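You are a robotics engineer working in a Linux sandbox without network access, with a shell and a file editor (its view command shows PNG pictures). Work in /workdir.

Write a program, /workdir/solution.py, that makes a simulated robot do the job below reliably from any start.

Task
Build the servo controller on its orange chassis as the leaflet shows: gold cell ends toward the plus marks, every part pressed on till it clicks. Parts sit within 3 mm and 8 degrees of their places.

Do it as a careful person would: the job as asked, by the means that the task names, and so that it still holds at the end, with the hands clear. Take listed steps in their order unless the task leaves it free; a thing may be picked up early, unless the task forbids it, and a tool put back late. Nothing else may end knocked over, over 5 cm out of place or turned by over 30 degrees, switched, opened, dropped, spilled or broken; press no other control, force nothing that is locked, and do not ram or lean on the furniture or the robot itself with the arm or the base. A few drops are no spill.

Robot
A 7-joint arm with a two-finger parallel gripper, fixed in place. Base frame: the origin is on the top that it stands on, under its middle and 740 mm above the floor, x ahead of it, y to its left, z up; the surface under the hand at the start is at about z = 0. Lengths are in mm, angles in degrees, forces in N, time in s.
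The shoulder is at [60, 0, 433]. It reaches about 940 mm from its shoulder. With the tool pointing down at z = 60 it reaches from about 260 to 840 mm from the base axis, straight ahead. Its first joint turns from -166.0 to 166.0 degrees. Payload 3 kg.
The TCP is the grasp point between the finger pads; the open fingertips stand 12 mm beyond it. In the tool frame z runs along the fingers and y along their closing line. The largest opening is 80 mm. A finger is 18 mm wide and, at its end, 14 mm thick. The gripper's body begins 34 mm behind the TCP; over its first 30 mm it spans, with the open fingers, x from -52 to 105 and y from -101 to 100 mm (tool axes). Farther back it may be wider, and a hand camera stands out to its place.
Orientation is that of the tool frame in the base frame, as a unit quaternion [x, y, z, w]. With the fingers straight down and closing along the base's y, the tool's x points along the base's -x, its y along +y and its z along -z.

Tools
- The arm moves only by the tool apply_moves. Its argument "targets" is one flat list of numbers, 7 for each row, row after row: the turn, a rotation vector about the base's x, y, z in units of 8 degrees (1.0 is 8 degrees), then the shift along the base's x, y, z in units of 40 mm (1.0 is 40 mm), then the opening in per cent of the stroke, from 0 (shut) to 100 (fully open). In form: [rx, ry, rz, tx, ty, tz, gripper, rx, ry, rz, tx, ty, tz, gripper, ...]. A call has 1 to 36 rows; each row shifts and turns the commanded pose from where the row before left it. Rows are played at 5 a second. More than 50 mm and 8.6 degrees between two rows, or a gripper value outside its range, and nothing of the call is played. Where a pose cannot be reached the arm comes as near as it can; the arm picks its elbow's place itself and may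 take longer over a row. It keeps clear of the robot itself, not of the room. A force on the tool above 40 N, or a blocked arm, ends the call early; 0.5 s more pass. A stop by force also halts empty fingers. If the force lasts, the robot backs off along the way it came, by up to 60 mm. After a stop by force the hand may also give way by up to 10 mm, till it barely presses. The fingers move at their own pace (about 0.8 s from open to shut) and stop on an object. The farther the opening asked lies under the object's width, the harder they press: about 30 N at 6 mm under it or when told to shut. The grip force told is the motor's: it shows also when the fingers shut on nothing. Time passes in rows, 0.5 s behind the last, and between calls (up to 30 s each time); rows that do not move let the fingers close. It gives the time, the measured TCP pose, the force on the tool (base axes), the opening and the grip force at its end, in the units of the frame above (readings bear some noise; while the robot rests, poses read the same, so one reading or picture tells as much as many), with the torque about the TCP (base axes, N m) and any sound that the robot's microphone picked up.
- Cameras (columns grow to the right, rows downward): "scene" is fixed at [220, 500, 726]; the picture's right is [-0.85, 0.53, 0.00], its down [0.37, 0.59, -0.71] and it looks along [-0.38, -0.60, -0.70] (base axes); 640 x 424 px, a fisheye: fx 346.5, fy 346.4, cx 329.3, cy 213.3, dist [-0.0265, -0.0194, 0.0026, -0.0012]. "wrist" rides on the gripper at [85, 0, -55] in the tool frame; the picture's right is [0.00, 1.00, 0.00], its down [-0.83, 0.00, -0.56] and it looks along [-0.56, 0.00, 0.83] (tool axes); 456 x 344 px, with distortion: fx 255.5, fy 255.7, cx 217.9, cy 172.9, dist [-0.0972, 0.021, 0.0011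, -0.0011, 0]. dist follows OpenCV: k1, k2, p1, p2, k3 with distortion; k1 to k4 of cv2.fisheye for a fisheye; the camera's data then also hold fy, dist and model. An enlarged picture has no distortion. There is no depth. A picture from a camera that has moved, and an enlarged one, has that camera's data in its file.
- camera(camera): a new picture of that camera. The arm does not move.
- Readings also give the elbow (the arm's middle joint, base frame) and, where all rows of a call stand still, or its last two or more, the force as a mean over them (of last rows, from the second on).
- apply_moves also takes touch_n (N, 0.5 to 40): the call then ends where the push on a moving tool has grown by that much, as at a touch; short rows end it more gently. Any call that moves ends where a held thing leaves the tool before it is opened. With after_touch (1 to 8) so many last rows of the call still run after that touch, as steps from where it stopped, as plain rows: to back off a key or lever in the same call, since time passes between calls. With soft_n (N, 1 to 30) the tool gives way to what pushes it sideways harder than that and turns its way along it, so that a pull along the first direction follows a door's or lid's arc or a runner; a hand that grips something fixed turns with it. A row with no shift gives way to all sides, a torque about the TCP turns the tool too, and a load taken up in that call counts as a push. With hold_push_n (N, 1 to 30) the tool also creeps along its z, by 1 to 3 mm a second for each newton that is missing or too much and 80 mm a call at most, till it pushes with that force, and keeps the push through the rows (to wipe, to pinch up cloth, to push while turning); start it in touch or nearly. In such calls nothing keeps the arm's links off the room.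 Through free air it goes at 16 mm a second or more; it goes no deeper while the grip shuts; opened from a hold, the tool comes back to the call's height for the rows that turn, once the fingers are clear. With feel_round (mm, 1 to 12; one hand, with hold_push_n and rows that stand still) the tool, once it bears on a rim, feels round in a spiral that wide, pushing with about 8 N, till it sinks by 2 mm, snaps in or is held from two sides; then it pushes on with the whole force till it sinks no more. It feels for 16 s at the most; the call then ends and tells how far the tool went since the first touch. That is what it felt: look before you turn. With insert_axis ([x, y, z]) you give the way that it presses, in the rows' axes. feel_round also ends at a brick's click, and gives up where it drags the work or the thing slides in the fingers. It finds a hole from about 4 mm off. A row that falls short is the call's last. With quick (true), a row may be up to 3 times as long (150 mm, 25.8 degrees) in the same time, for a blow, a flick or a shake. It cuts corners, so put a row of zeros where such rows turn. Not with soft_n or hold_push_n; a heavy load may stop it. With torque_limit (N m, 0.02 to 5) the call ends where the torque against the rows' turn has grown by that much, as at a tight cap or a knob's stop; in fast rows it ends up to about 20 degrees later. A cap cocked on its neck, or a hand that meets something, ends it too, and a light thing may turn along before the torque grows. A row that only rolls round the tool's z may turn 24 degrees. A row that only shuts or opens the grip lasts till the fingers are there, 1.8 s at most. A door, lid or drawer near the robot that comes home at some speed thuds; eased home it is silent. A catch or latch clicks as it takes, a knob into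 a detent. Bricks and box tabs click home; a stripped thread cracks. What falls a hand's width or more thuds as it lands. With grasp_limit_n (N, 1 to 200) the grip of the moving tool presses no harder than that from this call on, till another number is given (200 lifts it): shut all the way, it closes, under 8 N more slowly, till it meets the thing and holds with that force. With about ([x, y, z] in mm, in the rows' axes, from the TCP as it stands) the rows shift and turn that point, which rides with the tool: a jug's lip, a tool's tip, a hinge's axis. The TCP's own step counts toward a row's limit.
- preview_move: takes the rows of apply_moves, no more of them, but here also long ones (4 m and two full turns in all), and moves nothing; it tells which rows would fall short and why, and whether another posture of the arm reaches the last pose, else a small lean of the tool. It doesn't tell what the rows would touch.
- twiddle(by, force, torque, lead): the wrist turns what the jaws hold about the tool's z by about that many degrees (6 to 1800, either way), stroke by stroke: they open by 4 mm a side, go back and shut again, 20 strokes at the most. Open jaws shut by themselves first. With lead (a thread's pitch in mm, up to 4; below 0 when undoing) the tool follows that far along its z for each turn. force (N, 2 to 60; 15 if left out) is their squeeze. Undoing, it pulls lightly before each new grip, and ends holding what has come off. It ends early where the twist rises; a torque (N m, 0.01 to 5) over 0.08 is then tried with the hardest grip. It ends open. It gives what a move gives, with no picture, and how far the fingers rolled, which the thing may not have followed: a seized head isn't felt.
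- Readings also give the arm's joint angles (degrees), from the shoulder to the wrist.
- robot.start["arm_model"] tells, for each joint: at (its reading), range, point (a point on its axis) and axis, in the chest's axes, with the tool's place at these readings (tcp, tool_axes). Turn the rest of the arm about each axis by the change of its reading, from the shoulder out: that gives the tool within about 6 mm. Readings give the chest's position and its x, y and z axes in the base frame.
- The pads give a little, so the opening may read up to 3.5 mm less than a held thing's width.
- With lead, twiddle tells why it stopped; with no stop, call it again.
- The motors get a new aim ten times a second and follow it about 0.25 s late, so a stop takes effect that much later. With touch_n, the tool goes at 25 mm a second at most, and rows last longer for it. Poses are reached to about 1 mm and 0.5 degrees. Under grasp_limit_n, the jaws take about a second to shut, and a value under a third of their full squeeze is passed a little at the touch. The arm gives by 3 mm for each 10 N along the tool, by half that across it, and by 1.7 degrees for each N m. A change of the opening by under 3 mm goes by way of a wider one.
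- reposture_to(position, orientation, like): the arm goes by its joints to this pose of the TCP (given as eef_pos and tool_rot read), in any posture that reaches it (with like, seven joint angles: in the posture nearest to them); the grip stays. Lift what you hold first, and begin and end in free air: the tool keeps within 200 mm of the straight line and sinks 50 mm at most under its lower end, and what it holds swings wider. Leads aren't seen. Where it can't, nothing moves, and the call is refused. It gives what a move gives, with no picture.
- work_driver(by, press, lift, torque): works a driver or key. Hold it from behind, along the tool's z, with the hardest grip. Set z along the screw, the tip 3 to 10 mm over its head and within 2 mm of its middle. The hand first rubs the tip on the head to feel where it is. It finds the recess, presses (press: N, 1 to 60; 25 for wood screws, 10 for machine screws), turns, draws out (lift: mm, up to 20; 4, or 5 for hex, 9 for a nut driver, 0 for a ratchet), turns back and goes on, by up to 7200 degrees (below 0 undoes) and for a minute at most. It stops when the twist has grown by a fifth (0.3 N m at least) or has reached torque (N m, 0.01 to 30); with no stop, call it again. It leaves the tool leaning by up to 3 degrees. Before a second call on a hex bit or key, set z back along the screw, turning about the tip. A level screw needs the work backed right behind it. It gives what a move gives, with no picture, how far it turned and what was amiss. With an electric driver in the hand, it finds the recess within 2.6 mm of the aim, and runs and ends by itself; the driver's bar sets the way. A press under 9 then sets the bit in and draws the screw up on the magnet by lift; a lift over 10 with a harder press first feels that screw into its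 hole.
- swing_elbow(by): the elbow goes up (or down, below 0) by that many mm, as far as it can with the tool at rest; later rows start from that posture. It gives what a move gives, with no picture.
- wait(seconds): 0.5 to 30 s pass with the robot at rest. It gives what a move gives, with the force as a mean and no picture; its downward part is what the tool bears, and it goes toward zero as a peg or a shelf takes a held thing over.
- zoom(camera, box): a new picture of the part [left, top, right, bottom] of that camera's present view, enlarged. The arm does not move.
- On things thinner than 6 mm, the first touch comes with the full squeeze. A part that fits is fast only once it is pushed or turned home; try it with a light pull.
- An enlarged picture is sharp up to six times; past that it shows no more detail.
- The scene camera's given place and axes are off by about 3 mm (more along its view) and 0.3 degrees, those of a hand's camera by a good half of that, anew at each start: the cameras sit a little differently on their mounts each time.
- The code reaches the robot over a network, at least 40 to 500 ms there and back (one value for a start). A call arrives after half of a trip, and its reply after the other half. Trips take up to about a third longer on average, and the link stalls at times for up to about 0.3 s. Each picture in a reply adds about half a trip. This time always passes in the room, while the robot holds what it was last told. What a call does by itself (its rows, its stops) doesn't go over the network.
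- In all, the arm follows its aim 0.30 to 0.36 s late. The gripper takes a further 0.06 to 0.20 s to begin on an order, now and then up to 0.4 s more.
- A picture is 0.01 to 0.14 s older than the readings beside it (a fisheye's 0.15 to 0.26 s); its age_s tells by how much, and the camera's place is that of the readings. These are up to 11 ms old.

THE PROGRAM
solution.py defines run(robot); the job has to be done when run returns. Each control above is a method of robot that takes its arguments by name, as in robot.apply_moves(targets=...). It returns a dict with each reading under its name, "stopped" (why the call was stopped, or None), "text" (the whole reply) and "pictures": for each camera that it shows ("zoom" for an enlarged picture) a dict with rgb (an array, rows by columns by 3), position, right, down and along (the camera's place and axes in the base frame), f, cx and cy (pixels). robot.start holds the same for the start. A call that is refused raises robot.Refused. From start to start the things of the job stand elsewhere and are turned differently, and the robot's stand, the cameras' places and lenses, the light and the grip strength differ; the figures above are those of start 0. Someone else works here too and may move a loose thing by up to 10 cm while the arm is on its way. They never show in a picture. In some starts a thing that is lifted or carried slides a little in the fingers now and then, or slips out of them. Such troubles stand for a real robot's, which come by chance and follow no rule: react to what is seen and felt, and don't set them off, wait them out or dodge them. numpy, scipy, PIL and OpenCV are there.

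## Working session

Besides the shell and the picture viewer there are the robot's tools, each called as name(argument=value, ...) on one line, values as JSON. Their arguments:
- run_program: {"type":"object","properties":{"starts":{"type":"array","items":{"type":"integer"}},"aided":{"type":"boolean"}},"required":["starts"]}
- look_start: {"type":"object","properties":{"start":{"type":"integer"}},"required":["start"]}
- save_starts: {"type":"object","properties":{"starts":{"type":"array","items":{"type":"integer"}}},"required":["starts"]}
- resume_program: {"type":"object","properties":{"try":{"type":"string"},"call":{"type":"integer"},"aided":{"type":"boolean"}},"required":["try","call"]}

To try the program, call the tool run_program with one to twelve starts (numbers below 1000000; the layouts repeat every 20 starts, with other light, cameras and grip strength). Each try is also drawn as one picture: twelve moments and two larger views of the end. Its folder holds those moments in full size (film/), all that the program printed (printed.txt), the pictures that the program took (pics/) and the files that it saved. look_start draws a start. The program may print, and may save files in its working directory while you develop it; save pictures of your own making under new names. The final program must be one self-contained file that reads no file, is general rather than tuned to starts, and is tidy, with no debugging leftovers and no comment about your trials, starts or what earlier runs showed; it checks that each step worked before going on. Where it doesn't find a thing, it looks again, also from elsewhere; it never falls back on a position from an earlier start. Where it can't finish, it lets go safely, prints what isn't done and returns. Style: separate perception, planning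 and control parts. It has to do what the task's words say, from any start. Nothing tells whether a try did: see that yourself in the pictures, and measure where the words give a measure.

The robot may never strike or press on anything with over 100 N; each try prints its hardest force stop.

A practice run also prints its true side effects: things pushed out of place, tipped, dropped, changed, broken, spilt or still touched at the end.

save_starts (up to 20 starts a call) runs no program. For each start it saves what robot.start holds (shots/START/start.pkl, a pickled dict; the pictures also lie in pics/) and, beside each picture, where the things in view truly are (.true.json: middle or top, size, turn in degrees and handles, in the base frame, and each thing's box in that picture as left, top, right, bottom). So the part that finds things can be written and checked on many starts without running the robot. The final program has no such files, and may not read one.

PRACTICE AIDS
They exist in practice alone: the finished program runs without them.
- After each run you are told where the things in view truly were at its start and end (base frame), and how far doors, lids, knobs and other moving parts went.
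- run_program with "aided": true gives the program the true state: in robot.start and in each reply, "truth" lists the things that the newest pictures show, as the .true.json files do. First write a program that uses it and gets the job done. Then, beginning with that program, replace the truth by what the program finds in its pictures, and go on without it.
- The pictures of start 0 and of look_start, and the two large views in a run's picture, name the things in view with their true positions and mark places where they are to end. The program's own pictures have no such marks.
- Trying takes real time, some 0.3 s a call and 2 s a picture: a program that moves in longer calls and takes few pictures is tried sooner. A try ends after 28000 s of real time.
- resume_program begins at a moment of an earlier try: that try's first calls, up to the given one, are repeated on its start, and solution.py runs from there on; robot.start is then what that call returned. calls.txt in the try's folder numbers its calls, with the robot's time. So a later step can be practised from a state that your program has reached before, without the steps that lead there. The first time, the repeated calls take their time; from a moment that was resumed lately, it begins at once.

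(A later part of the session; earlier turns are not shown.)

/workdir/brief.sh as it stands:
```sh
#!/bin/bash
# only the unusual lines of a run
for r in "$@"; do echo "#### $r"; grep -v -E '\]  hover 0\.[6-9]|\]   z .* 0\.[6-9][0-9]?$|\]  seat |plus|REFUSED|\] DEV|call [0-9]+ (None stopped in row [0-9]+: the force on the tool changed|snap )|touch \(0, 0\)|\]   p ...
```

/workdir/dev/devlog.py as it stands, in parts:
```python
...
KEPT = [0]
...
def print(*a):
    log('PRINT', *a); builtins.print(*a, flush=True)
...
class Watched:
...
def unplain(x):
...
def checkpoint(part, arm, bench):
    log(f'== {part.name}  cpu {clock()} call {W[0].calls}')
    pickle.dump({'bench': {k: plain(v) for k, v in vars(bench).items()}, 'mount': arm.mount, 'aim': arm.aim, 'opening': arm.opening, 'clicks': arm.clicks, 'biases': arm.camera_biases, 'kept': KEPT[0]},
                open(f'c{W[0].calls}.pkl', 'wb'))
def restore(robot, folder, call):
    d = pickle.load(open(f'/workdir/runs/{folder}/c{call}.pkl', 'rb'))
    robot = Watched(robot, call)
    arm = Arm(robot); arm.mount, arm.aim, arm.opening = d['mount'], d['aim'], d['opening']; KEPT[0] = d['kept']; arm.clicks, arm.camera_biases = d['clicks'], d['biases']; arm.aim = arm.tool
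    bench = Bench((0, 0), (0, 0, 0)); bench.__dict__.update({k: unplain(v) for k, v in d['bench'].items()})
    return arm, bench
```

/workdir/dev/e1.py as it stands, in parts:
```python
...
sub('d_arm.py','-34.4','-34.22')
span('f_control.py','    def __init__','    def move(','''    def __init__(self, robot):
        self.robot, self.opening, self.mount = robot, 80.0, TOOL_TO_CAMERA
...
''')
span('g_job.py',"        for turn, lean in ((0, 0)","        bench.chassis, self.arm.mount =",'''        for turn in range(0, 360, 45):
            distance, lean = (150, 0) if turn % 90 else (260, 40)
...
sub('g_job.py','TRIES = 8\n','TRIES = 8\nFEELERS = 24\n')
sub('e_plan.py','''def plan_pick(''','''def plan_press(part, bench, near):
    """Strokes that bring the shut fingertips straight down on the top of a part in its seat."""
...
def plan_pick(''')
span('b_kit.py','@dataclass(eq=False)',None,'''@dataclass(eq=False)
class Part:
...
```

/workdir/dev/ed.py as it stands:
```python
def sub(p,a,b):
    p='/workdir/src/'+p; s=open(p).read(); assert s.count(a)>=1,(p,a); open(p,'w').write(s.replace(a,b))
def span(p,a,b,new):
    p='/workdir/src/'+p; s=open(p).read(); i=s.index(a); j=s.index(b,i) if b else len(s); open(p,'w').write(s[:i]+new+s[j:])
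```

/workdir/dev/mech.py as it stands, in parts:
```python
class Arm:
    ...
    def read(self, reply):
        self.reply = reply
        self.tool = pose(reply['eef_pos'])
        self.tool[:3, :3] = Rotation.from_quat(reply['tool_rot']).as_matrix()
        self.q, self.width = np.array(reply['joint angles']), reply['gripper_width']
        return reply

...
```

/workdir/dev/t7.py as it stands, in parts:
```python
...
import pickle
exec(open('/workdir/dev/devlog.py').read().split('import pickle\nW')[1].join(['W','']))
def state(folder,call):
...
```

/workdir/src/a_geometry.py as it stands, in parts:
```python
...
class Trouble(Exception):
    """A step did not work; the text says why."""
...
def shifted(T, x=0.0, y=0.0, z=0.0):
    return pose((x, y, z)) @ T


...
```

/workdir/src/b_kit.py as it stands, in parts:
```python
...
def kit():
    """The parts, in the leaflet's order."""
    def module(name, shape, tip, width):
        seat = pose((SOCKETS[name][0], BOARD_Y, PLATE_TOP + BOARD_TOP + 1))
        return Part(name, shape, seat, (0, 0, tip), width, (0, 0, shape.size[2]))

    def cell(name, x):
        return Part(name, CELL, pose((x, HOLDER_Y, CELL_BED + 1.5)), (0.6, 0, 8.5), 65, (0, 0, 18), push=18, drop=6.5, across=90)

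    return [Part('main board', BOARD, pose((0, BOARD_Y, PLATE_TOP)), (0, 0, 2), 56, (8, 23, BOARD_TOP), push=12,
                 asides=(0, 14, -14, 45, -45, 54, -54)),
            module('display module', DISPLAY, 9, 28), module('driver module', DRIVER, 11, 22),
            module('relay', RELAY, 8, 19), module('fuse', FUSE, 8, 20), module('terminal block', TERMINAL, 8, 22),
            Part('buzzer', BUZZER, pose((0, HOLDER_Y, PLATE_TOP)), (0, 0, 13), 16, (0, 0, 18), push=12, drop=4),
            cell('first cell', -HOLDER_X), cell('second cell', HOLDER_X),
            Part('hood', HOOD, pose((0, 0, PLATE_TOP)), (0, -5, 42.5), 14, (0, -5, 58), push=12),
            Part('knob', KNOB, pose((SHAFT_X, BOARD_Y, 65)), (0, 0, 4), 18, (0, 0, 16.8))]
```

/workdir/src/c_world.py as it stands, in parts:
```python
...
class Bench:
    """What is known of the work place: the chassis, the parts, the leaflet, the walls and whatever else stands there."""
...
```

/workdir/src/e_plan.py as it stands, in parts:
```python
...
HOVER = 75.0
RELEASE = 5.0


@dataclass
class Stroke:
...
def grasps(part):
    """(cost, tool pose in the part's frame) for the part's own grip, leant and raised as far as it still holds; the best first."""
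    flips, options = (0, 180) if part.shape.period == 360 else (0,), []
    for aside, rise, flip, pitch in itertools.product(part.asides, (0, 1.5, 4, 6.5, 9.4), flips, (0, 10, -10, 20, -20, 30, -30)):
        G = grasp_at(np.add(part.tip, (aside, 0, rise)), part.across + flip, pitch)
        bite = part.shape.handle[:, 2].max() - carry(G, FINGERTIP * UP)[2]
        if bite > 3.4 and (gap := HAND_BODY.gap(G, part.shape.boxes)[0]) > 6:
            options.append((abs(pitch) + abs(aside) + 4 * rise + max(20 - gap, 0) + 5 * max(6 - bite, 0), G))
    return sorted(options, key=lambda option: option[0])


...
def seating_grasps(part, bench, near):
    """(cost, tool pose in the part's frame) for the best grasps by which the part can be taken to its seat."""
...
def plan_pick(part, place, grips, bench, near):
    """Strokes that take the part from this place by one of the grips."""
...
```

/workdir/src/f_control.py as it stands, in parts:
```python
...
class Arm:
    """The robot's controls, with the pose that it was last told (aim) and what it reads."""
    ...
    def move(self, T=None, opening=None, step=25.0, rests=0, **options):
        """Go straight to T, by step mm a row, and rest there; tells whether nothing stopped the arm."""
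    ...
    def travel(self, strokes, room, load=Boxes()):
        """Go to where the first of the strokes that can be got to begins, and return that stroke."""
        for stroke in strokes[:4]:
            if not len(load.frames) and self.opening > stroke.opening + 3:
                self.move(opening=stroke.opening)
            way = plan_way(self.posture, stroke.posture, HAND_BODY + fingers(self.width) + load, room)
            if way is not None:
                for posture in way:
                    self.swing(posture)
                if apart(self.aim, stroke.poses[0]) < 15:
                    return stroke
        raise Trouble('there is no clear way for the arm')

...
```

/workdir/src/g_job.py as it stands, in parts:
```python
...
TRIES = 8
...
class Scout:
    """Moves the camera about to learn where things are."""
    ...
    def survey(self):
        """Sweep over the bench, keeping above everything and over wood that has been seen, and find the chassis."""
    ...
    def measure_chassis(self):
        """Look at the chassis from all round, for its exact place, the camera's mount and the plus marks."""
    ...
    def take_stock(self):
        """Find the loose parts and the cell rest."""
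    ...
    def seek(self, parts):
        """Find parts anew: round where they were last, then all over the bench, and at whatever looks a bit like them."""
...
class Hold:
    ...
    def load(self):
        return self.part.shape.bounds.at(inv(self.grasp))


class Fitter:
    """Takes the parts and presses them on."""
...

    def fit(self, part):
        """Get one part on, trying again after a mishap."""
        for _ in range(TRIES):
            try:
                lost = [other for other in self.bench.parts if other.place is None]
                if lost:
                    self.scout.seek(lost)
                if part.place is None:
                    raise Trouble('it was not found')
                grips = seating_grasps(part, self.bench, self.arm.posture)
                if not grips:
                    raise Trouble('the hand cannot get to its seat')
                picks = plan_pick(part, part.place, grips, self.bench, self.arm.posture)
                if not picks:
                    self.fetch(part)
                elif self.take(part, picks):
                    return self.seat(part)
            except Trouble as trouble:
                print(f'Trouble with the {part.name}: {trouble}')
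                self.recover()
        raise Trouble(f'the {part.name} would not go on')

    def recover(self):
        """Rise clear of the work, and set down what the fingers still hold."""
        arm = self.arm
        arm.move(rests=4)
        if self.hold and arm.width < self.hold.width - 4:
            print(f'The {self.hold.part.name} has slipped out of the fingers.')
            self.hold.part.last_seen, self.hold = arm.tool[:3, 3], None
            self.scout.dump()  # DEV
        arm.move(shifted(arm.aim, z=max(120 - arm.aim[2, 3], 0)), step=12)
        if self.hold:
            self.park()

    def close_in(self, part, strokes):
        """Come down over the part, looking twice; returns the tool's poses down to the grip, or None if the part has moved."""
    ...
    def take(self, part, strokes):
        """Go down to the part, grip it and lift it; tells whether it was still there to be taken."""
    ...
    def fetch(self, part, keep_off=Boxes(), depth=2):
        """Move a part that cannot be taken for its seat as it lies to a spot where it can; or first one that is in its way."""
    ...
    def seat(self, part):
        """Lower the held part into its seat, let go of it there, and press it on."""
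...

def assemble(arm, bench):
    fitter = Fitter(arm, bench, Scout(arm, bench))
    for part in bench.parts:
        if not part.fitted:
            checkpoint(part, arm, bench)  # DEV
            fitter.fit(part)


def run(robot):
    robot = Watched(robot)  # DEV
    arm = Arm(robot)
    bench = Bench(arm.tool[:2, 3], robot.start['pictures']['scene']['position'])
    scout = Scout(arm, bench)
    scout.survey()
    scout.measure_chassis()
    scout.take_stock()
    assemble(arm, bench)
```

```bash
cd /workdir/dev; export OMP_NUM_THREADS=1; export PYTHONPATH=.:$PYTHONPATH; python - <<'E'
from ed import *
sub('b_kit.py',"(0, 0, 13), 16,","(0, 0, 7.1), 16,")
sub('e_plan.py',"""    for aside, rise, flip, pitch in itertools.product(part.asides, (0, 1.5, 4, 6.5, 9.4), flips, (0, 10, -10, 20, -20, 30, -30)):
""","""    for aside, rise, flip, pitch in itertools.product(part.asides, RISES, flips, LEANS):
""")
sub('e_plan.py',"RELEASE = 5.0\n","RELEASE = 5.0\nRISES = (0, 1.5, 4, 6.5, 9.4)\nLEANS = (0, 5, -5, 10, -10, 20, -20, 30, -30)\n")
E
(python dry.py 3 12 v > d1.txt 2>&1 &  python dry.py 19 v > d2.txt 2>&1; wait); cat d1.txt d2.txt | cut -c1-200
```

```text
3 [ 191. -191.] -135 ok True parks 1 t 14  take main board 92 lean 10 at [16.  0. 15.]
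 seat 39 [-94.  29.  35. 147. 149. -13. 103.] centred by [-0.  0.  0.]
  in    [-0.43  0.   -2.46] [0. 0. 0.]
  press main board [ 0.  0. -3.] [0. 0. 0.] 1
 take display module 31 lean 10 at [-2.  0. 22.]
 seat 7 [-28.  21.  12. 156. 119. -15.  -2.] centred by [-0. -0.  0.]
  in    [-0.43  0.   -2.46] [0. 0. 0.]
  press display module [ 0.  0. -3.] [0. 0. 0.] 2
 take driver module 45 lean 10 at [ 2.  0. 26.]
 seat 22 [-20.  21.  -8. 152. 145. -12. -38.] centred by [ 0. -0.  0.]
  in    [-0.43  0.   -2.46] [0. 0. 0.]
  press driver module [ 0.  0. -3.] [0. 0. 0.] 3
 take relay 58 lean 20 at [-4.  0. 24.]
 seat 29 [-116.   37.   51.  145.  151.  -20.  -86.] centred by [-0. -0.  0.]
  in    [ 0.86  0.   -2.35] [0. 0. 0.]
  press relay [ 0.  0. -3.] [0. 0. 0.] 4
 take fuse 78 lean 10 at [ 2.  0. 21.]
 seat 24 [-100.   28.   41.  148.  148.  -16.  -77.] centred by [0. 0. 0.]
  in    [ 0.43 -0.   -2.46] [0. 0. 0.]
  press fuse [ 0.  0. -3.] [0. 0. 0.] 5
 take terminal block 10 lean 0 at [ 0.  0. 20.]
 seat 9 [-72.  22.  17. 149. 147. -12. -68.] centred by [0. 0. 0.]
  in    [ 0.   0.  -2.5] [0. 0. 0.]
  press terminal block [ 0.  0. -3.] [0. 0. 0.] 6
 take buzzer 80 lean 5 at [-0.  1. 26.]
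 seat 30 [ -53.   19.   15.  161.  132.   -9. -149.] centred by [ 0. -0.  0.]
  in    [ 0.35  0.   -3.98] [0. 0. 0.]
  press buzzer [ 0.  0. -3.] [0. 0. 0.] 7
 take first cell 44 lean 10 at [ 1.  2. 22.]
 seat 20 [ -15.   26.  -40.  158. -127.  -19.  -62.] centred by [ 0.   0.7 -0. ]
  in    [-1.13  0.   -6.4 ] [0. 0. 0.]
  press first cell [ 0.  0. -3.] [0. 0. 0.] 8
 take second cell 39 lean 29 at [-6. -0. 17.]
 park at [-100.1  -352.01] lean 29
 take second cell 35 lean 0 at [ 1.  0. 20.]
 seat 15 [ -78.   17.   -9.  160. -135.   -4.  -86.] centred by [0.  0.7 0. ]
  in    [ 0.   0.  -6.5] [0. 0. 0.]
  press second cell [ 0.  0. -3.] [0. 0. 0.] 9
 take hood 29 lean 0 at [ 0. -5. 54.]
 seat 20 [ -41.   14.  -25.  157. -150.  -12.   40.] centred by [-0.  0.  0.]
  in    [ 0.   0.  -2.5] [0. 0. 0.]
  press hood [ 0.  0. -3.] [0. 0. 0.] 10
 take knob 17 lean 0 at [-0.  0. 16.]
 seat 11 [ -49.   19.  -27.  148. -150.  -17. -149.] centred by [ 0. -0.  0.]
  in    [-0.   0.  -2.5] [0. 0. 0.]
  press knob [ 0.  0. -3.] [0. 0. 0.] 11
12 [297. -85.] -135 ok True parks 3 t 27  take main board 34 lean 0 at [ 0.  0. 14.]
 seat 15 [  -3.   20.   -0.  160.   95.    0. -143.] centred by [0. 0. 0.]
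  in    [-0.   0.  -2.5] [0. 0. 0.]
  press main board [ 0.  0. -3.] [0. 0. 0.] 1
 take display module 13 lean 0 at [ 0.  0. 21.]
 seat 11 [  86.   56.  -69.  161.   97.   51. -116.] centred by [0. 0. 0.]
  in    [ 0.   0.  -2.5] [0. 0. 0.]
  press display module [ 0.  0. -3.] [0. 0. 0.] 2
 take driver module 23 lean 0 at [ 0.  0. 23.]
 seat 10 [-27.  23.  18. 145. 150. -15. -26.] centred by [0. 0. 0.]
  in    [ 0.   0.  -2.5] [0. 0. 0.]
  press driver module [ 0.  0. -3.] [0. 0. 0.] 3
 take relay 13 lean 0 at [ 0. -0. 20.]
 seat 12 [-38.  23.  30. 152. 126. -14.  -2.] centred by [0. 0. 0.]
  in    [-0.   0.  -2.5] [0. 0. 0.]
  press relay [ 0.  0. -3.] [0. 0. 0.] 4
 take fuse 27 lean 5 at [ 1.  0. 21.]
 seat 5 [-21.  23.   8. 147. 150. -15. -29.] centred by [0. 0. 0.]
  in    [-0.22  0.   -2.49] [0. 0. 0.]
  press fuse [ 0.  0. -3.] [0. 0. 0.] 5
 take terminal block 19 lean 0 at [ 0.  0. 14.]
 park at [524.   8.] lean 0
 take terminal block 18 lean 0 at [ 0.  0. 20.]
 seat 13 [-44.  21.  28. 155. 122. -11.  -5.] centred by [0. 0. 0.]
  in    [-0.   0.  -2.5] [0. 0. 0.]
  press terminal block [ 0.  0. -3.] [0. 0. 0.] 6
 take buzzer 22 lean 0 at [ 0.  0. 19.]
 seat 12 [  -3.   19.    4.  160.  129.   -2. -173.] centred by [ 0. -0.  0.]
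  in    [ 0. -0. -4.] [0. 0. 0.]
  press buzzer [ 0.  0. -3.] [0. 0. 0.] 7
 take first cell 96 lean 29 at [-0.  2. 17.]
 park at [-100.05 -328.09] lean 29
 take first cell 34 lean 0 at [ 1.  0. 20.]
 seat 15 [-12.  20.  20. 155. 129.  -9. 103.] centred by [0.  0.7 0. ]
  in    [ 0.  -0.  -6.5] [0. 0. 0.]
  press first cell [ 0.  0. -3.] [0. 0. 0.] 8
 take second cell 139 lean 39 at [ 16. -11.  17.]
 park at [-123.91 -304.05] lean 39
 take second cell 37 lean 0 at [ 1.  0. 22.]
 seat 17 [-21.  17.   6. 161. 143.  -3.  67.] centred by [0.  0.7 0. ]
  in    [ 0.   0.  -6.5] [0. 0. 0.]
  press second cell [ 0.  0. -3.] [0. 0. 0.] 9
 take hood 26 lean 0 at [ 0. -5. 54.]
 seat 13 [ -47.   17.   41.  157.  131.  -15. -185.] centred by [0. 0. 0.]
  in    [-0.   0.  -2.5] [0. 0. 0.]
  press hood [ 0.  0. -3.] [0. 0. 0.] 10
 take knob 14 lean 0 at [ 0.  0. 16.]
 seat 10 [-55.  17.  27. 152. 150. -15. -89.] centred by [0. 0. 0.]
  in    [ 0.  -0.  -2.5] [0. 0. 0.]
  press knob [ 0.  0. -3.] [0. 0. 0.] 11
19 [297. -85.] -135 ok True parks 4 t 33  take main board 47 lean 5 at [-1.  0. 15.]
 seat 16 [ -31.   27.   27.  153.  112.  -17. -164.] centred by [ 0. -0.  0.]
  in    [ 0.22  0.   -2.49] [0. 0. 0.]
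  press main board [ 0.  0. -3.] [0. 0. 0.] 1
 take display module 24 lean 10 at [-2.  0. 22.]
 seat 4 [ -47.   24.   41.  150.  127.   -9. -182.] centred by [-0.  0. -0.]
  in    [-0.43 -0.   -2.46] [0. 0. 0.]
  press display module [ 0.  0. -3.] [0. 0. 0.] 2
 take driver module 4 lean 0 at [ 0.  0. 23.]
 seat 3 [ -32.   24.   25.  147.  139.  -15. -194.] centred by [ 0. -0.  0.]
  in    [-0.   0.  -2.5] [0. 0. 0.]
  press driver module [ 0.  0. -3.] [0. 0. 0.] 3
 take relay 13 lean 0 at [ 0.  0. 20.]
 seat 12 [ -41.   23.   33.  153.  120.  -14. -176.] centred by [ 0. -0.  0.]
  in    [-0.   0.  -2.5] [0. 0. 0.]
  press relay [ 0.  0. -3.] [0. 0. 0.] 4
 take fuse 23 lean 22 at [-4. -0. 18.]
 park at [380. 224.] lean 22
 take fuse 18 lean 5 at [-1.  0. 21.]
 seat 10 [-21.  23.   8. 147. 150. -15. -29.] centred by [ 0. -0.  0.]
  in    [-0.22  0.   -2.49] [0. 0. 0.]
  press fuse [ 0.  0. -3.] [0. 0. 0.] 5
 take terminal block 16 lean 0 at [ 0.  0. 20.]
 seat 15 [-44.  21.  28. 155. 122. -11.  -5.] centred by [0. 0. 0.]
  in    [ 0.   0.  -2.5] [0. 0. 0.]
  press terminal block [ 0.  0. -3.] [0. 0. 0.] 6
 take buzzer 19 lean 0 at [ 0. -0. 19.]
 seat 5 [  -5.   19.    5.  160.  131.   -2. -176.] centred by [0. 0. 0.]
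  in    [ 0.  0. -4.] [0. 0. 0.]
  press buzzer [ 0.  0. -3.] [0. 0. 0.] 7
 take first cell 72 lean 17 at [ 8. -0. 16.]
 park at [476.09  55.95] lean 17
 take first cell 26 lean 0 at [ 1.  0. 20.]
 seat 13 [-12.  20.  22. 158. 119.  -8. -65.] centred by [ 0.  -0.7  0. ]
  in    [ 0.   0.  -6.5] [0. 0. 0.]
  press first cell [ 0.  0. -3.] [0. 0. 0.] 8
 take second cell 83 lean 18 at [-0. -4. 16.]
 park at [ -76.08 -352.06] lean 18
 take second cell 26 lean 0 at [ 1. -0. 22.]
 seat 12 [-21.  17.   6. 161. 143.  -3.  67.] centred by [0.  0.7 0. ]
  in    [ 0.   0.  -6.5] [0. 0. 0.]
  press second cell [ 0.  0. -3.] [0. 0. 0.] 9
 take hood 21 lean 0 at [ 0. -5. 55.]
Trouble with the hood: there is no clear way for the arm
 park at [ 116. -496.] lean 0
 take hood 22 lean 0 at [ 0. -5. 55.]
 seat 16 [ -47.   17.   41.  157.  131.  -15. -185.] centred by [0. 0. 0.]
  in    [-0.  -0.  -2.5] [0. 0. 0.]
  press hood [ 0.  0. -3.] [0. 0. 0.] 10
 take knob 15 lean 0 at [ 0.  0. 16.]
 seat 9 [ -56.   17.   29.  152.  149.  -15. -110.] centred by [ 0. -0.  0.]
  in    [ 0.  -0.  -2.5] [0. 0. 0.]
  press knob [ 0.  0. -3.] [0. 0. 0.] 11
```

```bash
cd /workdir/dev; export OMP_NUM_THREADS=1; export PYTHONPATH=.:$PYTHONPATH; python - <<'E'
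from ed import *
sub('f_control.py',"        for stroke in strokes[:4]:\n","        for stroke in (strokes * 4)[:4]:\n")
span('g_job.py',"    def fit(self, part):","    def recover(self):",'''    def fit(self, part):
        """Get one part on, trying again after a mishap."""
        for attempt in range(TRIES):
            try:
                if attempt:
                    self.recover()
                lost = [other for other in self.bench.parts if other.place is None]
                if lost:
                    self.scout.seek(lost)
                if part.place is None:
                    raise Trouble('it was not found')
                grips = seating_grasps(part, self.bench, self.arm.posture)
                if not grips:
                    raise Trouble('the hand cannot get to its seat')
                picks = plan_pick(part, part.place, grips, self.bench, self.arm.posture)
                if not picks:
                    self.fetch(part)
                elif self.take(part, picks):
                    return self.seat(part)
            except Trouble as trouble:
                print(f'Trouble with the {part.name}: {trouble}.')
        raise Trouble(f'the {part.name} would not go on')

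    def retire(self):
        """End with empty fingers, well above the work."""
        arm = self.arm
        try:
            self.recover()
        except Trouble:
            if self.hold:
                arm.move(shifted(arm.aim, z=-arm.aim[2, 3]), step=10, touch_n=3)
                arm.move(opening=arm.width + RELEASE, rests=2)
        arm.move(shifted(arm.aim, z=max(180 - arm.aim[2, 3], 0)), step=12)

''')
span('g_job.py',"def assemble(arm, bench):",None,'''def run(robot):
    robot = Watched(robot)  # DEV
    arm = Arm(robot)
    bench = Bench(arm.tool[:2, 3], robot.start['pictures']['scene']['position'])
    arm, bench = resumed(robot, arm, bench)  # DEV
    scout = Scout(arm, bench)
    fitter = Fitter(arm, bench, scout)
    try:
        if bench.chassis is None: scout.survey(); scout.measure_chassis(); scout.take_stock()  # DEV
        scout.survey()  # FINAL
        scout.measure_chassis()  # FINAL
        scout.take_stock()  # FINAL
        for part in bench.parts:
            if part.fitted: continue  # DEV
            checkpoint(part, arm, bench)  # DEV
            fitter.fit(part)
    except (Trouble, robot.Refused) as trouble:
        print(f'Giving up: {trouble}.')
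    fitter.retire()
    left = [part.name for part in bench.parts if not part.fitted]
    print(f'Not fitted: {", ".join(left)}.' if left else 'The servo controller is built.')
''')
s=open('/workdir/src/a_geometry.py').read()
open('/workdir/src/a_geometry.py','w').write('''"""Builds the servo controller on its orange chassis.

Perception matches models of the kit to pictures of the hand's camera. Planning finds grips, postures and clear ways.
Control takes each part in the leaflet's order, feels it into its seat, and presses it on till it is heard to click.
"""
'''+s)
s=open('devlog.py').read()
s=s[:s.index('def restore(')]+'''RESUME = None
def resumed(robot, arm, bench):
    if RESUME is None: return arm, bench
    folder, call = RESUME
    d = pickle.load(open(f'/workdir/runs/{folder}/c{call}.pkl', 'rb'))
    robot.calls = call
    arm.mount, arm.opening = d['mount'], d['opening']; KEPT[0] = d['kept']; arm.clicks, arm.camera_biases = d['clicks'], d['biases']
    bench.__dict__.update({k: unplain(v) for k, v in d['bench'].items()})
    return arm, bench
'''
open('devlog.py','w').write(s)
E
cd /workdir
cat > build.sh <<'E'
#!/bin/bash
cd /workdir/src
F="a_geometry.py b_shapes.py b_kit.py c_vision.py c_search.py c_world.py d_arm.py e_plan.py f_control.py g_job.py"
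if [ "$1" = final ]; then cat $F | grep -v '# DEV$' | sed 's/  # FINAL$//' > ../solution.py; else cat $F ../dev/devlog.py $1 | grep -v '# FINAL$' > ../solution.py; fi
python -m py_compile ../solution.py
E
cat > res.sh <<'E'
#!/bin/bash
# res.sh folder call
printf "\nRESUME = ('$1', $2)\n" > /workdir/dev/resume.py
/workdir/build.sh ../dev/resume.py
E
sed -i 's#runs/$r/printed.txt#runs/$r/log.txt#' brief.sh
./build.sh final; tail -32 solution.py; ./build.sh
```

```text
            arm.go(shifted(arm.aim, z=goal[2, 3] + above - arm.aim[2, 3]))
            arm.go(shifted(goal, *hole.likeliest(), above), rests=2)
        raise Trouble('it found no way in')

    def press(self, part):
        """Press on a part that lies in its seat with the shut fingertips; tells whether it clicked."""
        arm, clicks = self.arm, self.arm.clicks
        arm.go(opening=0)
        stroke = arm.travel(plan_press(part, self.bench, arm.posture), self.bench.room())
        arm.go(shifted(stroke.poses[-1], z=14), touch_n=4)
        arm.move(shifted(stroke.poses[-1], z=part.drop + 1), step=1, rests=2, touch_n=2)
        arm.ease_down(stroke.poses[-1][2, 3] - 3, part.push)
        arm.go(stroke.poses[0])
        return arm.clicks > clicks


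def run(robot):
    arm = Arm(robot)
    bench = Bench(arm.tool[:2, 3], robot.start['pictures']['scene']['position'])
    scout = Scout(arm, bench)
    fitter = Fitter(arm, bench, scout)
    try:
        scout.survey()
        scout.measure_chassis()
        scout.take_stock()
        for part in bench.parts:
            fitter.fit(part)
    except (Trouble, robot.Refused) as trouble:
        print(f'Giving up: {trouble}.')
    fitter.retire()
    left = [part.name for part in bench.parts if not part.fitted]
    print(f'Not fitted: {", ".join(left)}.' if left else 'The servo controller is built.')
```

run_program(starts=[40,41,43,44], aided=true)

```text
start 40: the program ran to its end; ended at 1010 s after 685 calls; force stops 0; side effects: none; picture: runs/034_start40/film.png
truly, at the start (base frame, mm): main board middle [319.0, 287.0, 26.0], turned -163.0 degrees; display module middle [423.0, 185.0, 9.0], turned 52.0 degrees; driver module middle [398.0, 69.0, 11.0], turned -120.0 degrees; relay middle [172.0, 147.0, 11.0], turned -2.0 degrees; fuse middle [424.0, 128.0, 10.0], turned 91.0 degrees; terminal block middle [243.0, 151.0, 10.0], turned 152.0 degrees; lithium cell middle [397.0, 7.0, 9.0], turned -137.0 degrees; lithium cell middle [374.0, -137.0, 9.0], turned 117.0 degrees; controller hood middle [369.0, -402.0, 29.0], turned 153.0 degrees; servo controller leaflet middle [586.0, -50.0, 133.0], turned -90.0 degrees; joint servo middle [282.0, 380.0, 16.0], turned 96.0 degrees; counterweight middle [365.0, 425.0, 7.0], turned -90.0 degrees
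truly, at the end (base frame, mm): main board middle [294.0, -50.0, 49.0], turned -90.0 degrees; display module middle [294.0, 10.0, 42.0], turned 90.0 degrees; driver module middle [294.0, -21.0, 43.0], turned -90.0 degrees; relay middle [294.0, -47.0, 44.0], turned -90.0 degrees; fuse middle [294.0, -69.0, 43.0], turned 90.0 degrees; terminal block middle [294.0, -91.0, 43.0], turned 90.0 degrees; controller hood middle [270.0, -50.0, 52.0], turned -90.0 degrees; knob middle [294.0, -117.0, 74.0], turned 75.0 degrees; cell rest middle [195.0, -230.0, 7.0], turned -90.0 degrees; servo controller leaflet middle [586.0, -50.0, 133.0], turned -90.0 degrees
truly, parts that move: lower arm link turns from -20 (shut) to 40 (open) degrees: 25 at the start, 25 to 25 on the way, 25 at the end; arm turret turns from -135 (shut) to 45 (open) degrees: -90 at the start, -90 to -90 on the way, -90 at the end
The servo controller is built.

start 41: the program ran to its end; ended at 1292 s after 780 calls; force stops 0; side effects: none; picture: runs/034_start41/film.png
truly, at the start (base frame, mm): main board middle [169.0, 344.0, 26.0], turned -50.0 degrees; relay middle [278.0, 367.0, 11.0], turned 76.0 degrees; fuse middle [416.0, 214.0, 10.0], turned -9.0 degrees; terminal block middle [382.0, 163.0, 10.0], turned 54.0 degrees; lithium cell middle [518.0, -156.0, 9.0], turned 163.0 degrees; lithium cell middle [380.0, -286.0, 9.0], turned -124.0 degrees; controller hood middle [583.0, -33.0, 29.0], turned -34.0 degrees; knob middle [417.0, -18.0, 9.0], turned 145.0 degrees; servo controller leaflet middle [520.0, 308.0, 133.0], turned -45.0 degrees
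truly, at the end (base frame, mm): main board middle [314.0, 102.0, 50.0], turned -45.0 degrees; display module middle [271.0, 144.0, 43.0], turned 135.0 degrees; driver module middle [293.0, 122.0, 44.0], turned -45.0 degrees; relay middle [311.0, 104.0, 45.0], turned 134.0 degrees; fuse middle [327.0, 88.0, 44.0], turned -45.0 degrees; terminal block middle [343.0, 73.0, 44.0], turned -46.0 degrees; controller hood middle [297.0, 85.0, 52.0], turned -45.0 degrees; knob middle [361.0, 54.0, 75.0], turned 146.0 degrees; cell rest middle [371.0, -95.0, 7.0], turned -45.0 degrees; servo controller leaflet middle [520.0, 308.0, 133.0], turned -45.0 degrees
truly, parts that move: arm turret turns from -135 (shut) to 45 (open) degrees: -90 at the start, -90 to -90 on the way, -90 at the end; forearm link turns from -30 (shut) to 45 (open) degrees: 25 at the start, 25 to 25 on the way, 25 at the end
The servo controller is built.

start 43: the program ran to its end; ended at 904 s after 644 calls; force stops 0; side effects: none; picture: runs/034_start43/film.png
truly, at the start (base frame, mm): main board middle [395.0, -149.0, 26.0], turned 38.0 degrees; display module middle [273.0, 50.0, 9.0], turned -63.0 degrees; driver module middle [381.0, 1.0, 11.0], turned -71.0 degrees; relay middle [324.0, -93.0, 11.0], turned -143.0 degrees; fuse middle [253.0, -62.0, 10.0], turned -128.0 degrees; terminal block middle [383.0, 60.0, 10.0], turned -40.0 degrees; buzzer middle [110.0, -335.0, 9.0], turned 100.0 degrees; lithium cell middle [170.0, -419.0, 9.0], turned -115.0 degrees; lithium cell middle [254.0, -264.0, 9.0], turned -129.0 degrees; controller hood middle [30.0, -521.0, 29.0], turned 9.0 degrees; knob middle [8.0, -350.0, 9.0], turned -146.0 degrees; servo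 controller leaflet middle [431.0, -406.0, 133.0], turned -136.0 degrees; joint servo middle [504.0, 105.0, 16.0], turned 51.0 degrees; counterweight middle [594.0, 78.0, 7.0], turned -135.0 degrees
truly, at the end (base frame, mm): main board middle [208.0, -208.0, 49.0], turned -135.0 degrees; display module middle [250.0, -165.0, 42.0], turned 45.0 degrees; driver module middle [228.0, -187.0, 43.0], turned -135.0 degrees; relay middle [210.0, -206.0, 44.0], turned -135.0 degrees; fuse middle [194.0, -221.0, 43.0], turned 45.0 degrees; terminal block middle [179.0, -237.0, 43.0], turned -135.0 degrees; controller hood middle [191.0, -191.0, 52.0], turned -135.0 degrees; knob middle [161.0, -255.0, 74.0], turned 105.0 degrees; cell rest middle [11.0, -265.0, 7.0], turned -135.0 degrees; servo controller leaflet middle [431.0, -406.0, 133.0], turned -136.0 degrees
The servo controller is built.

start 44: the program ran to its end; ended at 1053 s after 842 calls; force stops 0; side effects: none; picture: runs/034_start44/film.png
truly, at the start (base frame, mm): main board middle [399.0, 218.0, 26.0], turned 83.0 degrees; display module middle [267.0, 389.0, 9.0], turned 118.0 degrees; driver module middle [279.0, 262.0, 11.0], turned 41.0 degrees; relay middle [407.0, 107.0, 11.0], turned 21.0 degrees; fuse middle [249.0, 217.0, 10.0], turned 117.0 degrees; terminal block middle [408.0, -14.0, 10.0], turned -34.0 degrees; buzzer middle [140.0, 270.0, 9.0], turned 61.0 degrees; lithium cell middle [195.0, -284.0, 9.0], turned 91.0 degrees; lithium cell middle [452.0, -180.0, 9.0], turned -122.0 degrees; controller hood middle [344.0, -194.0, 29.0], turned -92.0 degrees; joint servo middle [282.0, 480.0, 16.0], turned 96.0 degrees; thumb nut middle [200.0, 465.0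, 7.0], turned -90.0 degrees; index pin middle [195.0, 535.0, 33.0], turned -90.0 degrees; joint servo middle [278.0, 545.0, 16.0], turned -84.0 degrees; pin stand middle [195.0, 535.0, 11.0], turned -90.0 degrees; counterweight middle [365.0, 525.0, 7.0], turned -90.0 degrees
truly, at the end (base frame, mm): main board middle [294.0, 50.0, 49.0], turned -90.0 degrees; display module middle [294.0, 110.0, 42.0], turned 90.0 degrees; driver module middle [294.0, 79.0, 43.0], turned -90.0 degrees; relay middle [294.0, 53.0, 44.0], turned -90.0 degrees; terminal block middle [408.0, -14.0, 10.0], turned -34.0 degrees; buzzer middle [140.0, 270.0, 9.0], turned 61.0 degrees; lithium cell middle [195.0, -284.0, 9.0], turned 91.0 degrees; lithium cell middle [452.0, -180.0, 9.0], turned -122.0 degrees; controller hood middle [344.0, -194.0, 29.0], turned -92.0 degrees; index pin middle [195.0, 535.0, 33.0], turned -90.0 degrees; thumb nut middle [200.0, 465.0, 7.0], turned -90.0 degrees; joint servo middle [282.0, 480.0, 16.0], turned 96.0 degrees; pin stand middle [195.0, 535.0, 11.0], turned -90.0 degrees; joint servo middle [278.0, 545.0, 16.0], turned -84.0 degrees; counterweight middle [365.0, 525.0, 7.0], turned -90.0 degrees; lower arm link middle [322.0, 690.0, 132.0], turned to 25.0 degrees (shut -20.0, open 40.0)
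truly, parts that move: lower arm link turns from -20 (shut) to 40 (open) degrees: 25 at the start, 25 to 25 on the way, 25 at the end; forearm link turns from -30 (shut) to 45 (open) degrees: 25 at the start, 25 to 25 on the way, 25 at the end; arm turret turns from -135 (shut) to 45 (open) degrees: -90 at the start, -90 to -90 on the way, -90 at the end
Trouble with the driver module: it found no way in.
Trouble with the fuse: the fingers have shut.
The fuse has slipped out of the fingers.
Could not look at [249. 142.]: there is no clear way for the arm
Could not look at [ 16. 302.]: there is no clear way for the arm
Trouble with the fuse: it was not found.
Trouble with the fuse: it was not found.
The fuse is not where it was.
Could not look at [227. 229.]: there is no clear way for the arm
Could not look at [ 47. 217.]: there is no clear way for the arm
Trouble with the fuse: it was not found.
Trouble with the fuse: it was not found.
Could not look at [ -46. -528.]: there is no clear way for the arm
Could not look at [278. 167.]: there is no clear way for the arm
Could not look at [ 18. 252.]: there is no clear way for the arm
Trouble with the fuse: it was not found.
Giving up: the fuse would not go on.
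Not fitted: fuse, terminal block, buzzer, first cell, second cell, hood, knob.
```

```bash
cd /workdir; N=70 ./brief.sh 034_start40 034_start41 034_start43 | cut -c1-200
```

```text
#### 034_start40
[14] chassis [270.  -49.8   0.2] -89.75738069760783 [ 0.7 -0.2 -1.1] [-0.  -0.2 -0.1] 8 [0.9, 0.88, 0.9, 0.83, 0.9, 0.7, 0.76, 0.77]
[46] found main board 0.69 [318.5 288.1] -163 T[ 0.5 -1.1  0.5] yaw -0.1 tilt 0
main@71 
[52]   in    [ 0.2  0.1 -2.7] [-0.3  0.   0.6]
[52]   press main board [ 0.1 -0.   6.6] [ 2.3 -1.5 13.1] 1
display@122 
[58]   in    [-1.3  0.2 -2.4] [ 0.2 -0.8 -0. ]
[58]    force before/after 0.6 [-0.  -0.2  0.2] z 3.8
[58]   press display module [ 0.  -0.4  0.8] [-0.  -0.2  0.2] 2
driver@167 
[64]   in    [-0.8  0.1 -2.6] [-0.3  0.   0.1]
[64]    force before/after 1.7 [-0.7  0.6  1.4] z 3.0
[64]   press driver module [ 0.   1.6 -0. ] [-0.7  0.6  1.4] 3
relay@216 
[70]   shut 18.8 [-0.9  0.1 -0.7] [-0.  -0.2  0. ] [ 0.   0.  -0.7] 0.21 T[ 0.3  0.3 -0.1] yaw -0.1 tilt 0 in tool [-7.4  0.  20.7] -179.2
[70]  park at [332. 176.] lean 35
[76]   in    [-0.2  0.3 -2.8] [-2.2 -0.5 -1.2]
[76]    force before/after 0.9 [-0.1 -0.1  0.7] z 4.0
[76]   press relay [-0.5  0.5  1. ] [-0.1 -0.1  0.7] 4
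fuse@285 
[82]  park at [332. 176.] lean 1
[84]  hover 0.53 11 35 [ 13.  25.   4. 155. -77.   2. -59.] T[0.  0.  0.5] yaw -2.1 tilt 0
[88]   in    [-0.2 -0.6 -2.1] [-1.5  1.3 -0.3]
[88]    force before/after 0.5 [0.4 0.1 0. ] z 4.1
[88]   press fuse [-0.2 -0.2  1.1] [0.4 0.1 0. ] 5
terminal@354 
[94]   in    [-0.9 -0.  -2.9] [-0.5 -0.1 -0.4]
[94]    force before/after -0.2 [-0.2 -0.3  0.7] z 3.5
[94]   press terminal block [-0.2  0.6  0.5] [-0.2 -0.3  0.7] 6
buzzer@400 
[100]   touch [-0.2 -0.8 -5.6] [-0.  -0.  -5.4]
[100]   in    [-0.3  0.1 -3.7] [-3.9  0.8 -6. ]
[100]    force before/after -0.2 [0.1 0.3 0.3] z 4.2
[100]   press buzzer [0.8 0.3 1.2] [0.1 0.3 0.3] 7
first@453 
[106]   in    [-0.6 -0.8 -6.7] [ 0.  -0.1  0.7]
[106]    force before/after 5.8 [-0.9 -1.   5.1] z 2.5
[106]   press first cell [-1.1  0.1 -0.5] [-0.9 -1.   5.1] 8
second@505 
[112]  park at [ 404.  -232.1] lean 1
[118]   in    [-0.  -0.8 -6.4] [ 0.8  3.1 -0.1]
[118]    force before/after 5.5 [0.3 0.4 6.4] z 2.3
[118]   press second cell [-0.4 -0.1 -0.7] [0.3 0.4 6.4] 9
hood@583 
[124]   in    [-0.3  0.4 -1.6] [ 0.5 -0.5  1. ]
[124]    force before/after 3.0 [0.8 2.  4.1] z 3.2
[124]   press hood [-0.3 -0.2  0.2] [0.8 2.  4.1] 10
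knob@634 
[130]   in    [-0.2 -0.3 -2.4] [-3.3  0.3 -1.1]
[130]    force before/after 1.2 [-0.9  0.3  1.4] z 3.6
[130]   press knob [-1.6  0.5  0.6] [-0.9  0.3  1.4] 11
[130] PRINT The servo controller is built.

#### 034_start41
[14] chassis [297.   84.6  -0.1] -44.916797497611434 [-0.9  0.6 -1.1] [-0.   0.  -0.1] 8 [0.88, 0.79, 0.9, 0.76, 0.86, 0.73, 0.74, 0.74]
main@94 
[70]   in    [-0.3 -0.2 -1.9] [0.1 0.3 0.8]
[70]    force before/after 1.6 [0.5 0.5 2.1] z 10.1
[70]   press main board [-0.3  0.3  7.1] [0.5 0.5 2.1] 1
display@142 
[76]  park at [188. 392.] lean 37
[82]   in    [-0.6 -0.3 -3. ] [0.  0.  0.5]
[82]    force before/after 0.4 [-0.   0.2  0.8] z 4.2
[82]   press display module [ 0.3 -0.2  1.2] [-0.   0.2  0.8] 2
driver@212 
[88]   touch [-0.3 -0.4 -4.5] [-1.9  0.5 -1.9]
[88]   touch [-0.6  0.1 -4.6] [-1.2 -0.3 -2.4]
[88]   in    [-0.6 -0.1 -2.5] [-0.5 -0.1 -0.1]
[88]    force before/after 1.6 [0.6 0.2 1.3] z 3.5
[88]   press driver module [ 0.3 -0.1  0.5] [0.6 0.2 1.3] 3
relay@270 
[94]  park at [212. 368.] lean 6
[100]   touch [-0.4 -0.3 -4.7] [-2.5  0.5 -2.9]
[100]   touch [-0.6 -0.4 -4.2] [-2.4  0.6 -2.8]
[100]   touch [-0.7  0.4 -4.4] [-2.6 -2.1 -2.4]
[100]   in    [-1.4 -0.2 -1.9] [ 0.3  0.  -0. ]
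[100]    force before/after 0.4 [0.  0.  0.8] z 4.3
[100]   press relay [0.7 0.3 1.3] [0.  0.  0.8] 4
fuse@356 
[106]  park at [284. 296.] lean 19
[112]   in    [-0.1 -0.1 -2.3] [-0.2 -0.2  0.1]
[112]    force before/after 0.4 [-0.   0.3  0.8] z 4.2
[112]   press fuse [ 0.6 -0.2  1.2] [-0.   0.3  0.8] 5
terminal@430 
[118]   touch [-0.1  0.2 -5.7] [-0.1 -0.  -2.6]
[118]   touch [ 0.6 -0.3 -5.3] [ 0.3  0.1 -5.7]
[118]   touch [ 0.2 -0.6 -5.6] [-0.  -0.1 -2.9]
[118]   in    [-1.1 -0.  -2.7] [-2.3  0.1 -1.1]
[118]    force before/after 1.4 [-0.  -0.   0.5] z 3.8
[118]   press terminal block [ 0.6 -0.3  0.8] [-0.  -0.   0.5] 6
buzzer@493 
[124]   shut 14.9 [-0.1  0.1  0.1] [0.4 0.3 0. ] [ 0.  0. -0.] 0.58 T[ 0.5 -0.2 -0.1] yaw 0.0 tilt 0 in tool [ 1.7 -0.1 14.2] -133.7
[124]  park at [332. 272.] lean 0
[130]   in    [-0.4 -0.1 -4.2] [-1.8  0.1 -0. ]
[130]    force before/after 0.4 [ 0.5 -0.1  0.7] z 4.1
[130]   press buzzer [ 0.8 -0.4  1.1] [ 0.5 -0.1  0.7] 7
first@564 
[136]   in    [-0.6 -0.8 -6.5] [ 0.2 -2.1 -0.5]
[136]    force before/after 5.4 [-1.   0.8  5.8] z 2.9
[136]   press first cell [ 0.2 -0.2 -0.1] [-1.   0.8  5.8] 8
second@618 
[142]   in    [ 0.  -0.8 -6.5] [ 0.4 -2.1  0.1]
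[142]    force before/after 5.2 [0.5 0.7 5.5] z 3.0
[142]   press second cell [ 0.4 -0.3  0. ] [0.5 0.7 5.5] 9
hood@671 
[148]   in    [-0.2  0.1 -2.5] [-0.1  0.3  1.3]
[148]    force before/after 3.6 [-0.2  0.2  4.5] z 3.4
[148]   press hood [ 0.1 -0.2  0.4] [-0.2  0.2  4.5] 10
knob@721 
[154]   touch [-1.1 -0.1 -9.2] [-1.2  0.1 -1.7]
[154]     call 760 pop None [-1.1  1.1  0.4]
[154]    force before/after 1.1 [-1.1  1.1  0.4] z 2.4
[154]   in    [-0.7  0.3 -4.9] [-1.6  0.1 -0.1]
[154]    force before/after 1.0 [ 0.5 -0.4  1.5] z 3.9
[154]   press knob [ 0.3 -0.2  0.9] [ 0.5 -0.4  1.5] 10
[154] PRINT The servo controller is built.

#### 034_start43
[14] chassis [ 191.  -191.     0.3] -134.99885309365337 [ 0.6  1.5 -0.6] [-0.   0.1 -0. ] 8 [0.87, 0.84, 0.88, 0.78, 0.84, 0.7, 0.75, 0.75]
main@94 
[68]   in    [-1.   0.1 -2.1] [-0.6  0.2  0.5]
[68]    force before/after 1.5 [0.6 0.4 2. ] z 9.6
[68]   press main board [0.2 0.5 6.6] [0.6 0.4 2. ] 1
display@144 
[74]   touch [-0.9 -0.  -4.4] [-2.8  0.  -2.3]
[74]   in    [-1.2 -0.  -2.3] [-0.5 -0.3 -0.2]
[74]    force before/after 0.4 [-0.1 -0.1  0.9] z 3.7
[74]   press display module [ 0.2 -0.4  0.7] [-0.1 -0.1  0.9] 2
driver@195 
[80]   in    [-0.6  0.1 -2.5] [-0.5 -1.1 -0.5]
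[80]    force before/after 0.2 [-0.1  0.1  1.4] z 3.1
[80]   press driver module [0.1 0.3 0.1] [-0.1  0.1  1.4] 3
relay@240 
[86]   in    [ 0.3  0.3 -2.3] [-0.2 -1.1 -0.3]
[86]    force before/after 2.3 [-0.3  1.4  3.6] z 3.8
[86]   press relay [-0.2  0.3  0.8] [-0.3  1.4  3.6] 4
fuse@288 
[92]   in    [ 0.6 -0.1 -2.7] [-1.8 -0.  -0.5]
[92]    force before/after 1.6 [ 0.1 -0.1  0.4] z 4.0
[92]   press fuse [0.2 0.6 1. ] [ 0.1 -0.1  0.4] 5
terminal@334 
[98]   in    [-0.2 -0.2 -2.5] [-0.9  0.1 -0.3]
[98]    force before/after 1.1 [-0.1 -0.1  1. ] z 3.4
[98]   press terminal block [-0.2  0.1  0.4] [-0.1 -0.1  1. ] 6
buzzer@380 
[104]   in    [ 0.7 -0.3 -4.2] [-0.3  0.4 -0.4]
[104]    force before/after 1.0 [-0.1  0.4  0.3] z 3.9
[104]   press buzzer [-0.3  0.4  0.9] [-0.1  0.4  0.3] 7
first@429 
[110]   in    [-1.3 -0.2 -6.8] [-0.1 -0.1  0.3]
[110]    force before/after 5.4 [1.4 1.7 5.1] z 2.6
[110]   press first cell [-0.6  1.1 -0.4] [1.4 1.7 5.1] 8
second@483 
[116]   in    [ 2.3  0.4 -5.8] [ 0.4  2.5 -0.9]
[116]    force before/after 5.4 [0.2 0.2 5.5] z 2.4
[116]   press second cell [-0.3  0.3 -0.6] [0.2 0.2 5.5] 9
hood@537 
[122]   in    [-0.4  0.  -2.4] [-0.1  0.   1.2]
[122]    force before/after 3.0 [-0.2 -1.1  4.5] z 2.8
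[122]   press hood [ 0.2  0.4 -0.2] [-0.2 -1.1  4.5] 10
knob@590 
[128]   in    [-1.1  0.  -2.1] [-0.5  0.3 -0.2]
[128]    force before/after 1.4 [-0.1  0.1  0.8] z 3.4
[128]   press knob [-0.2  0.2  0.4] [-0.1  0.1  0.8] 11
[128] PRINT The servo controller is built.
```

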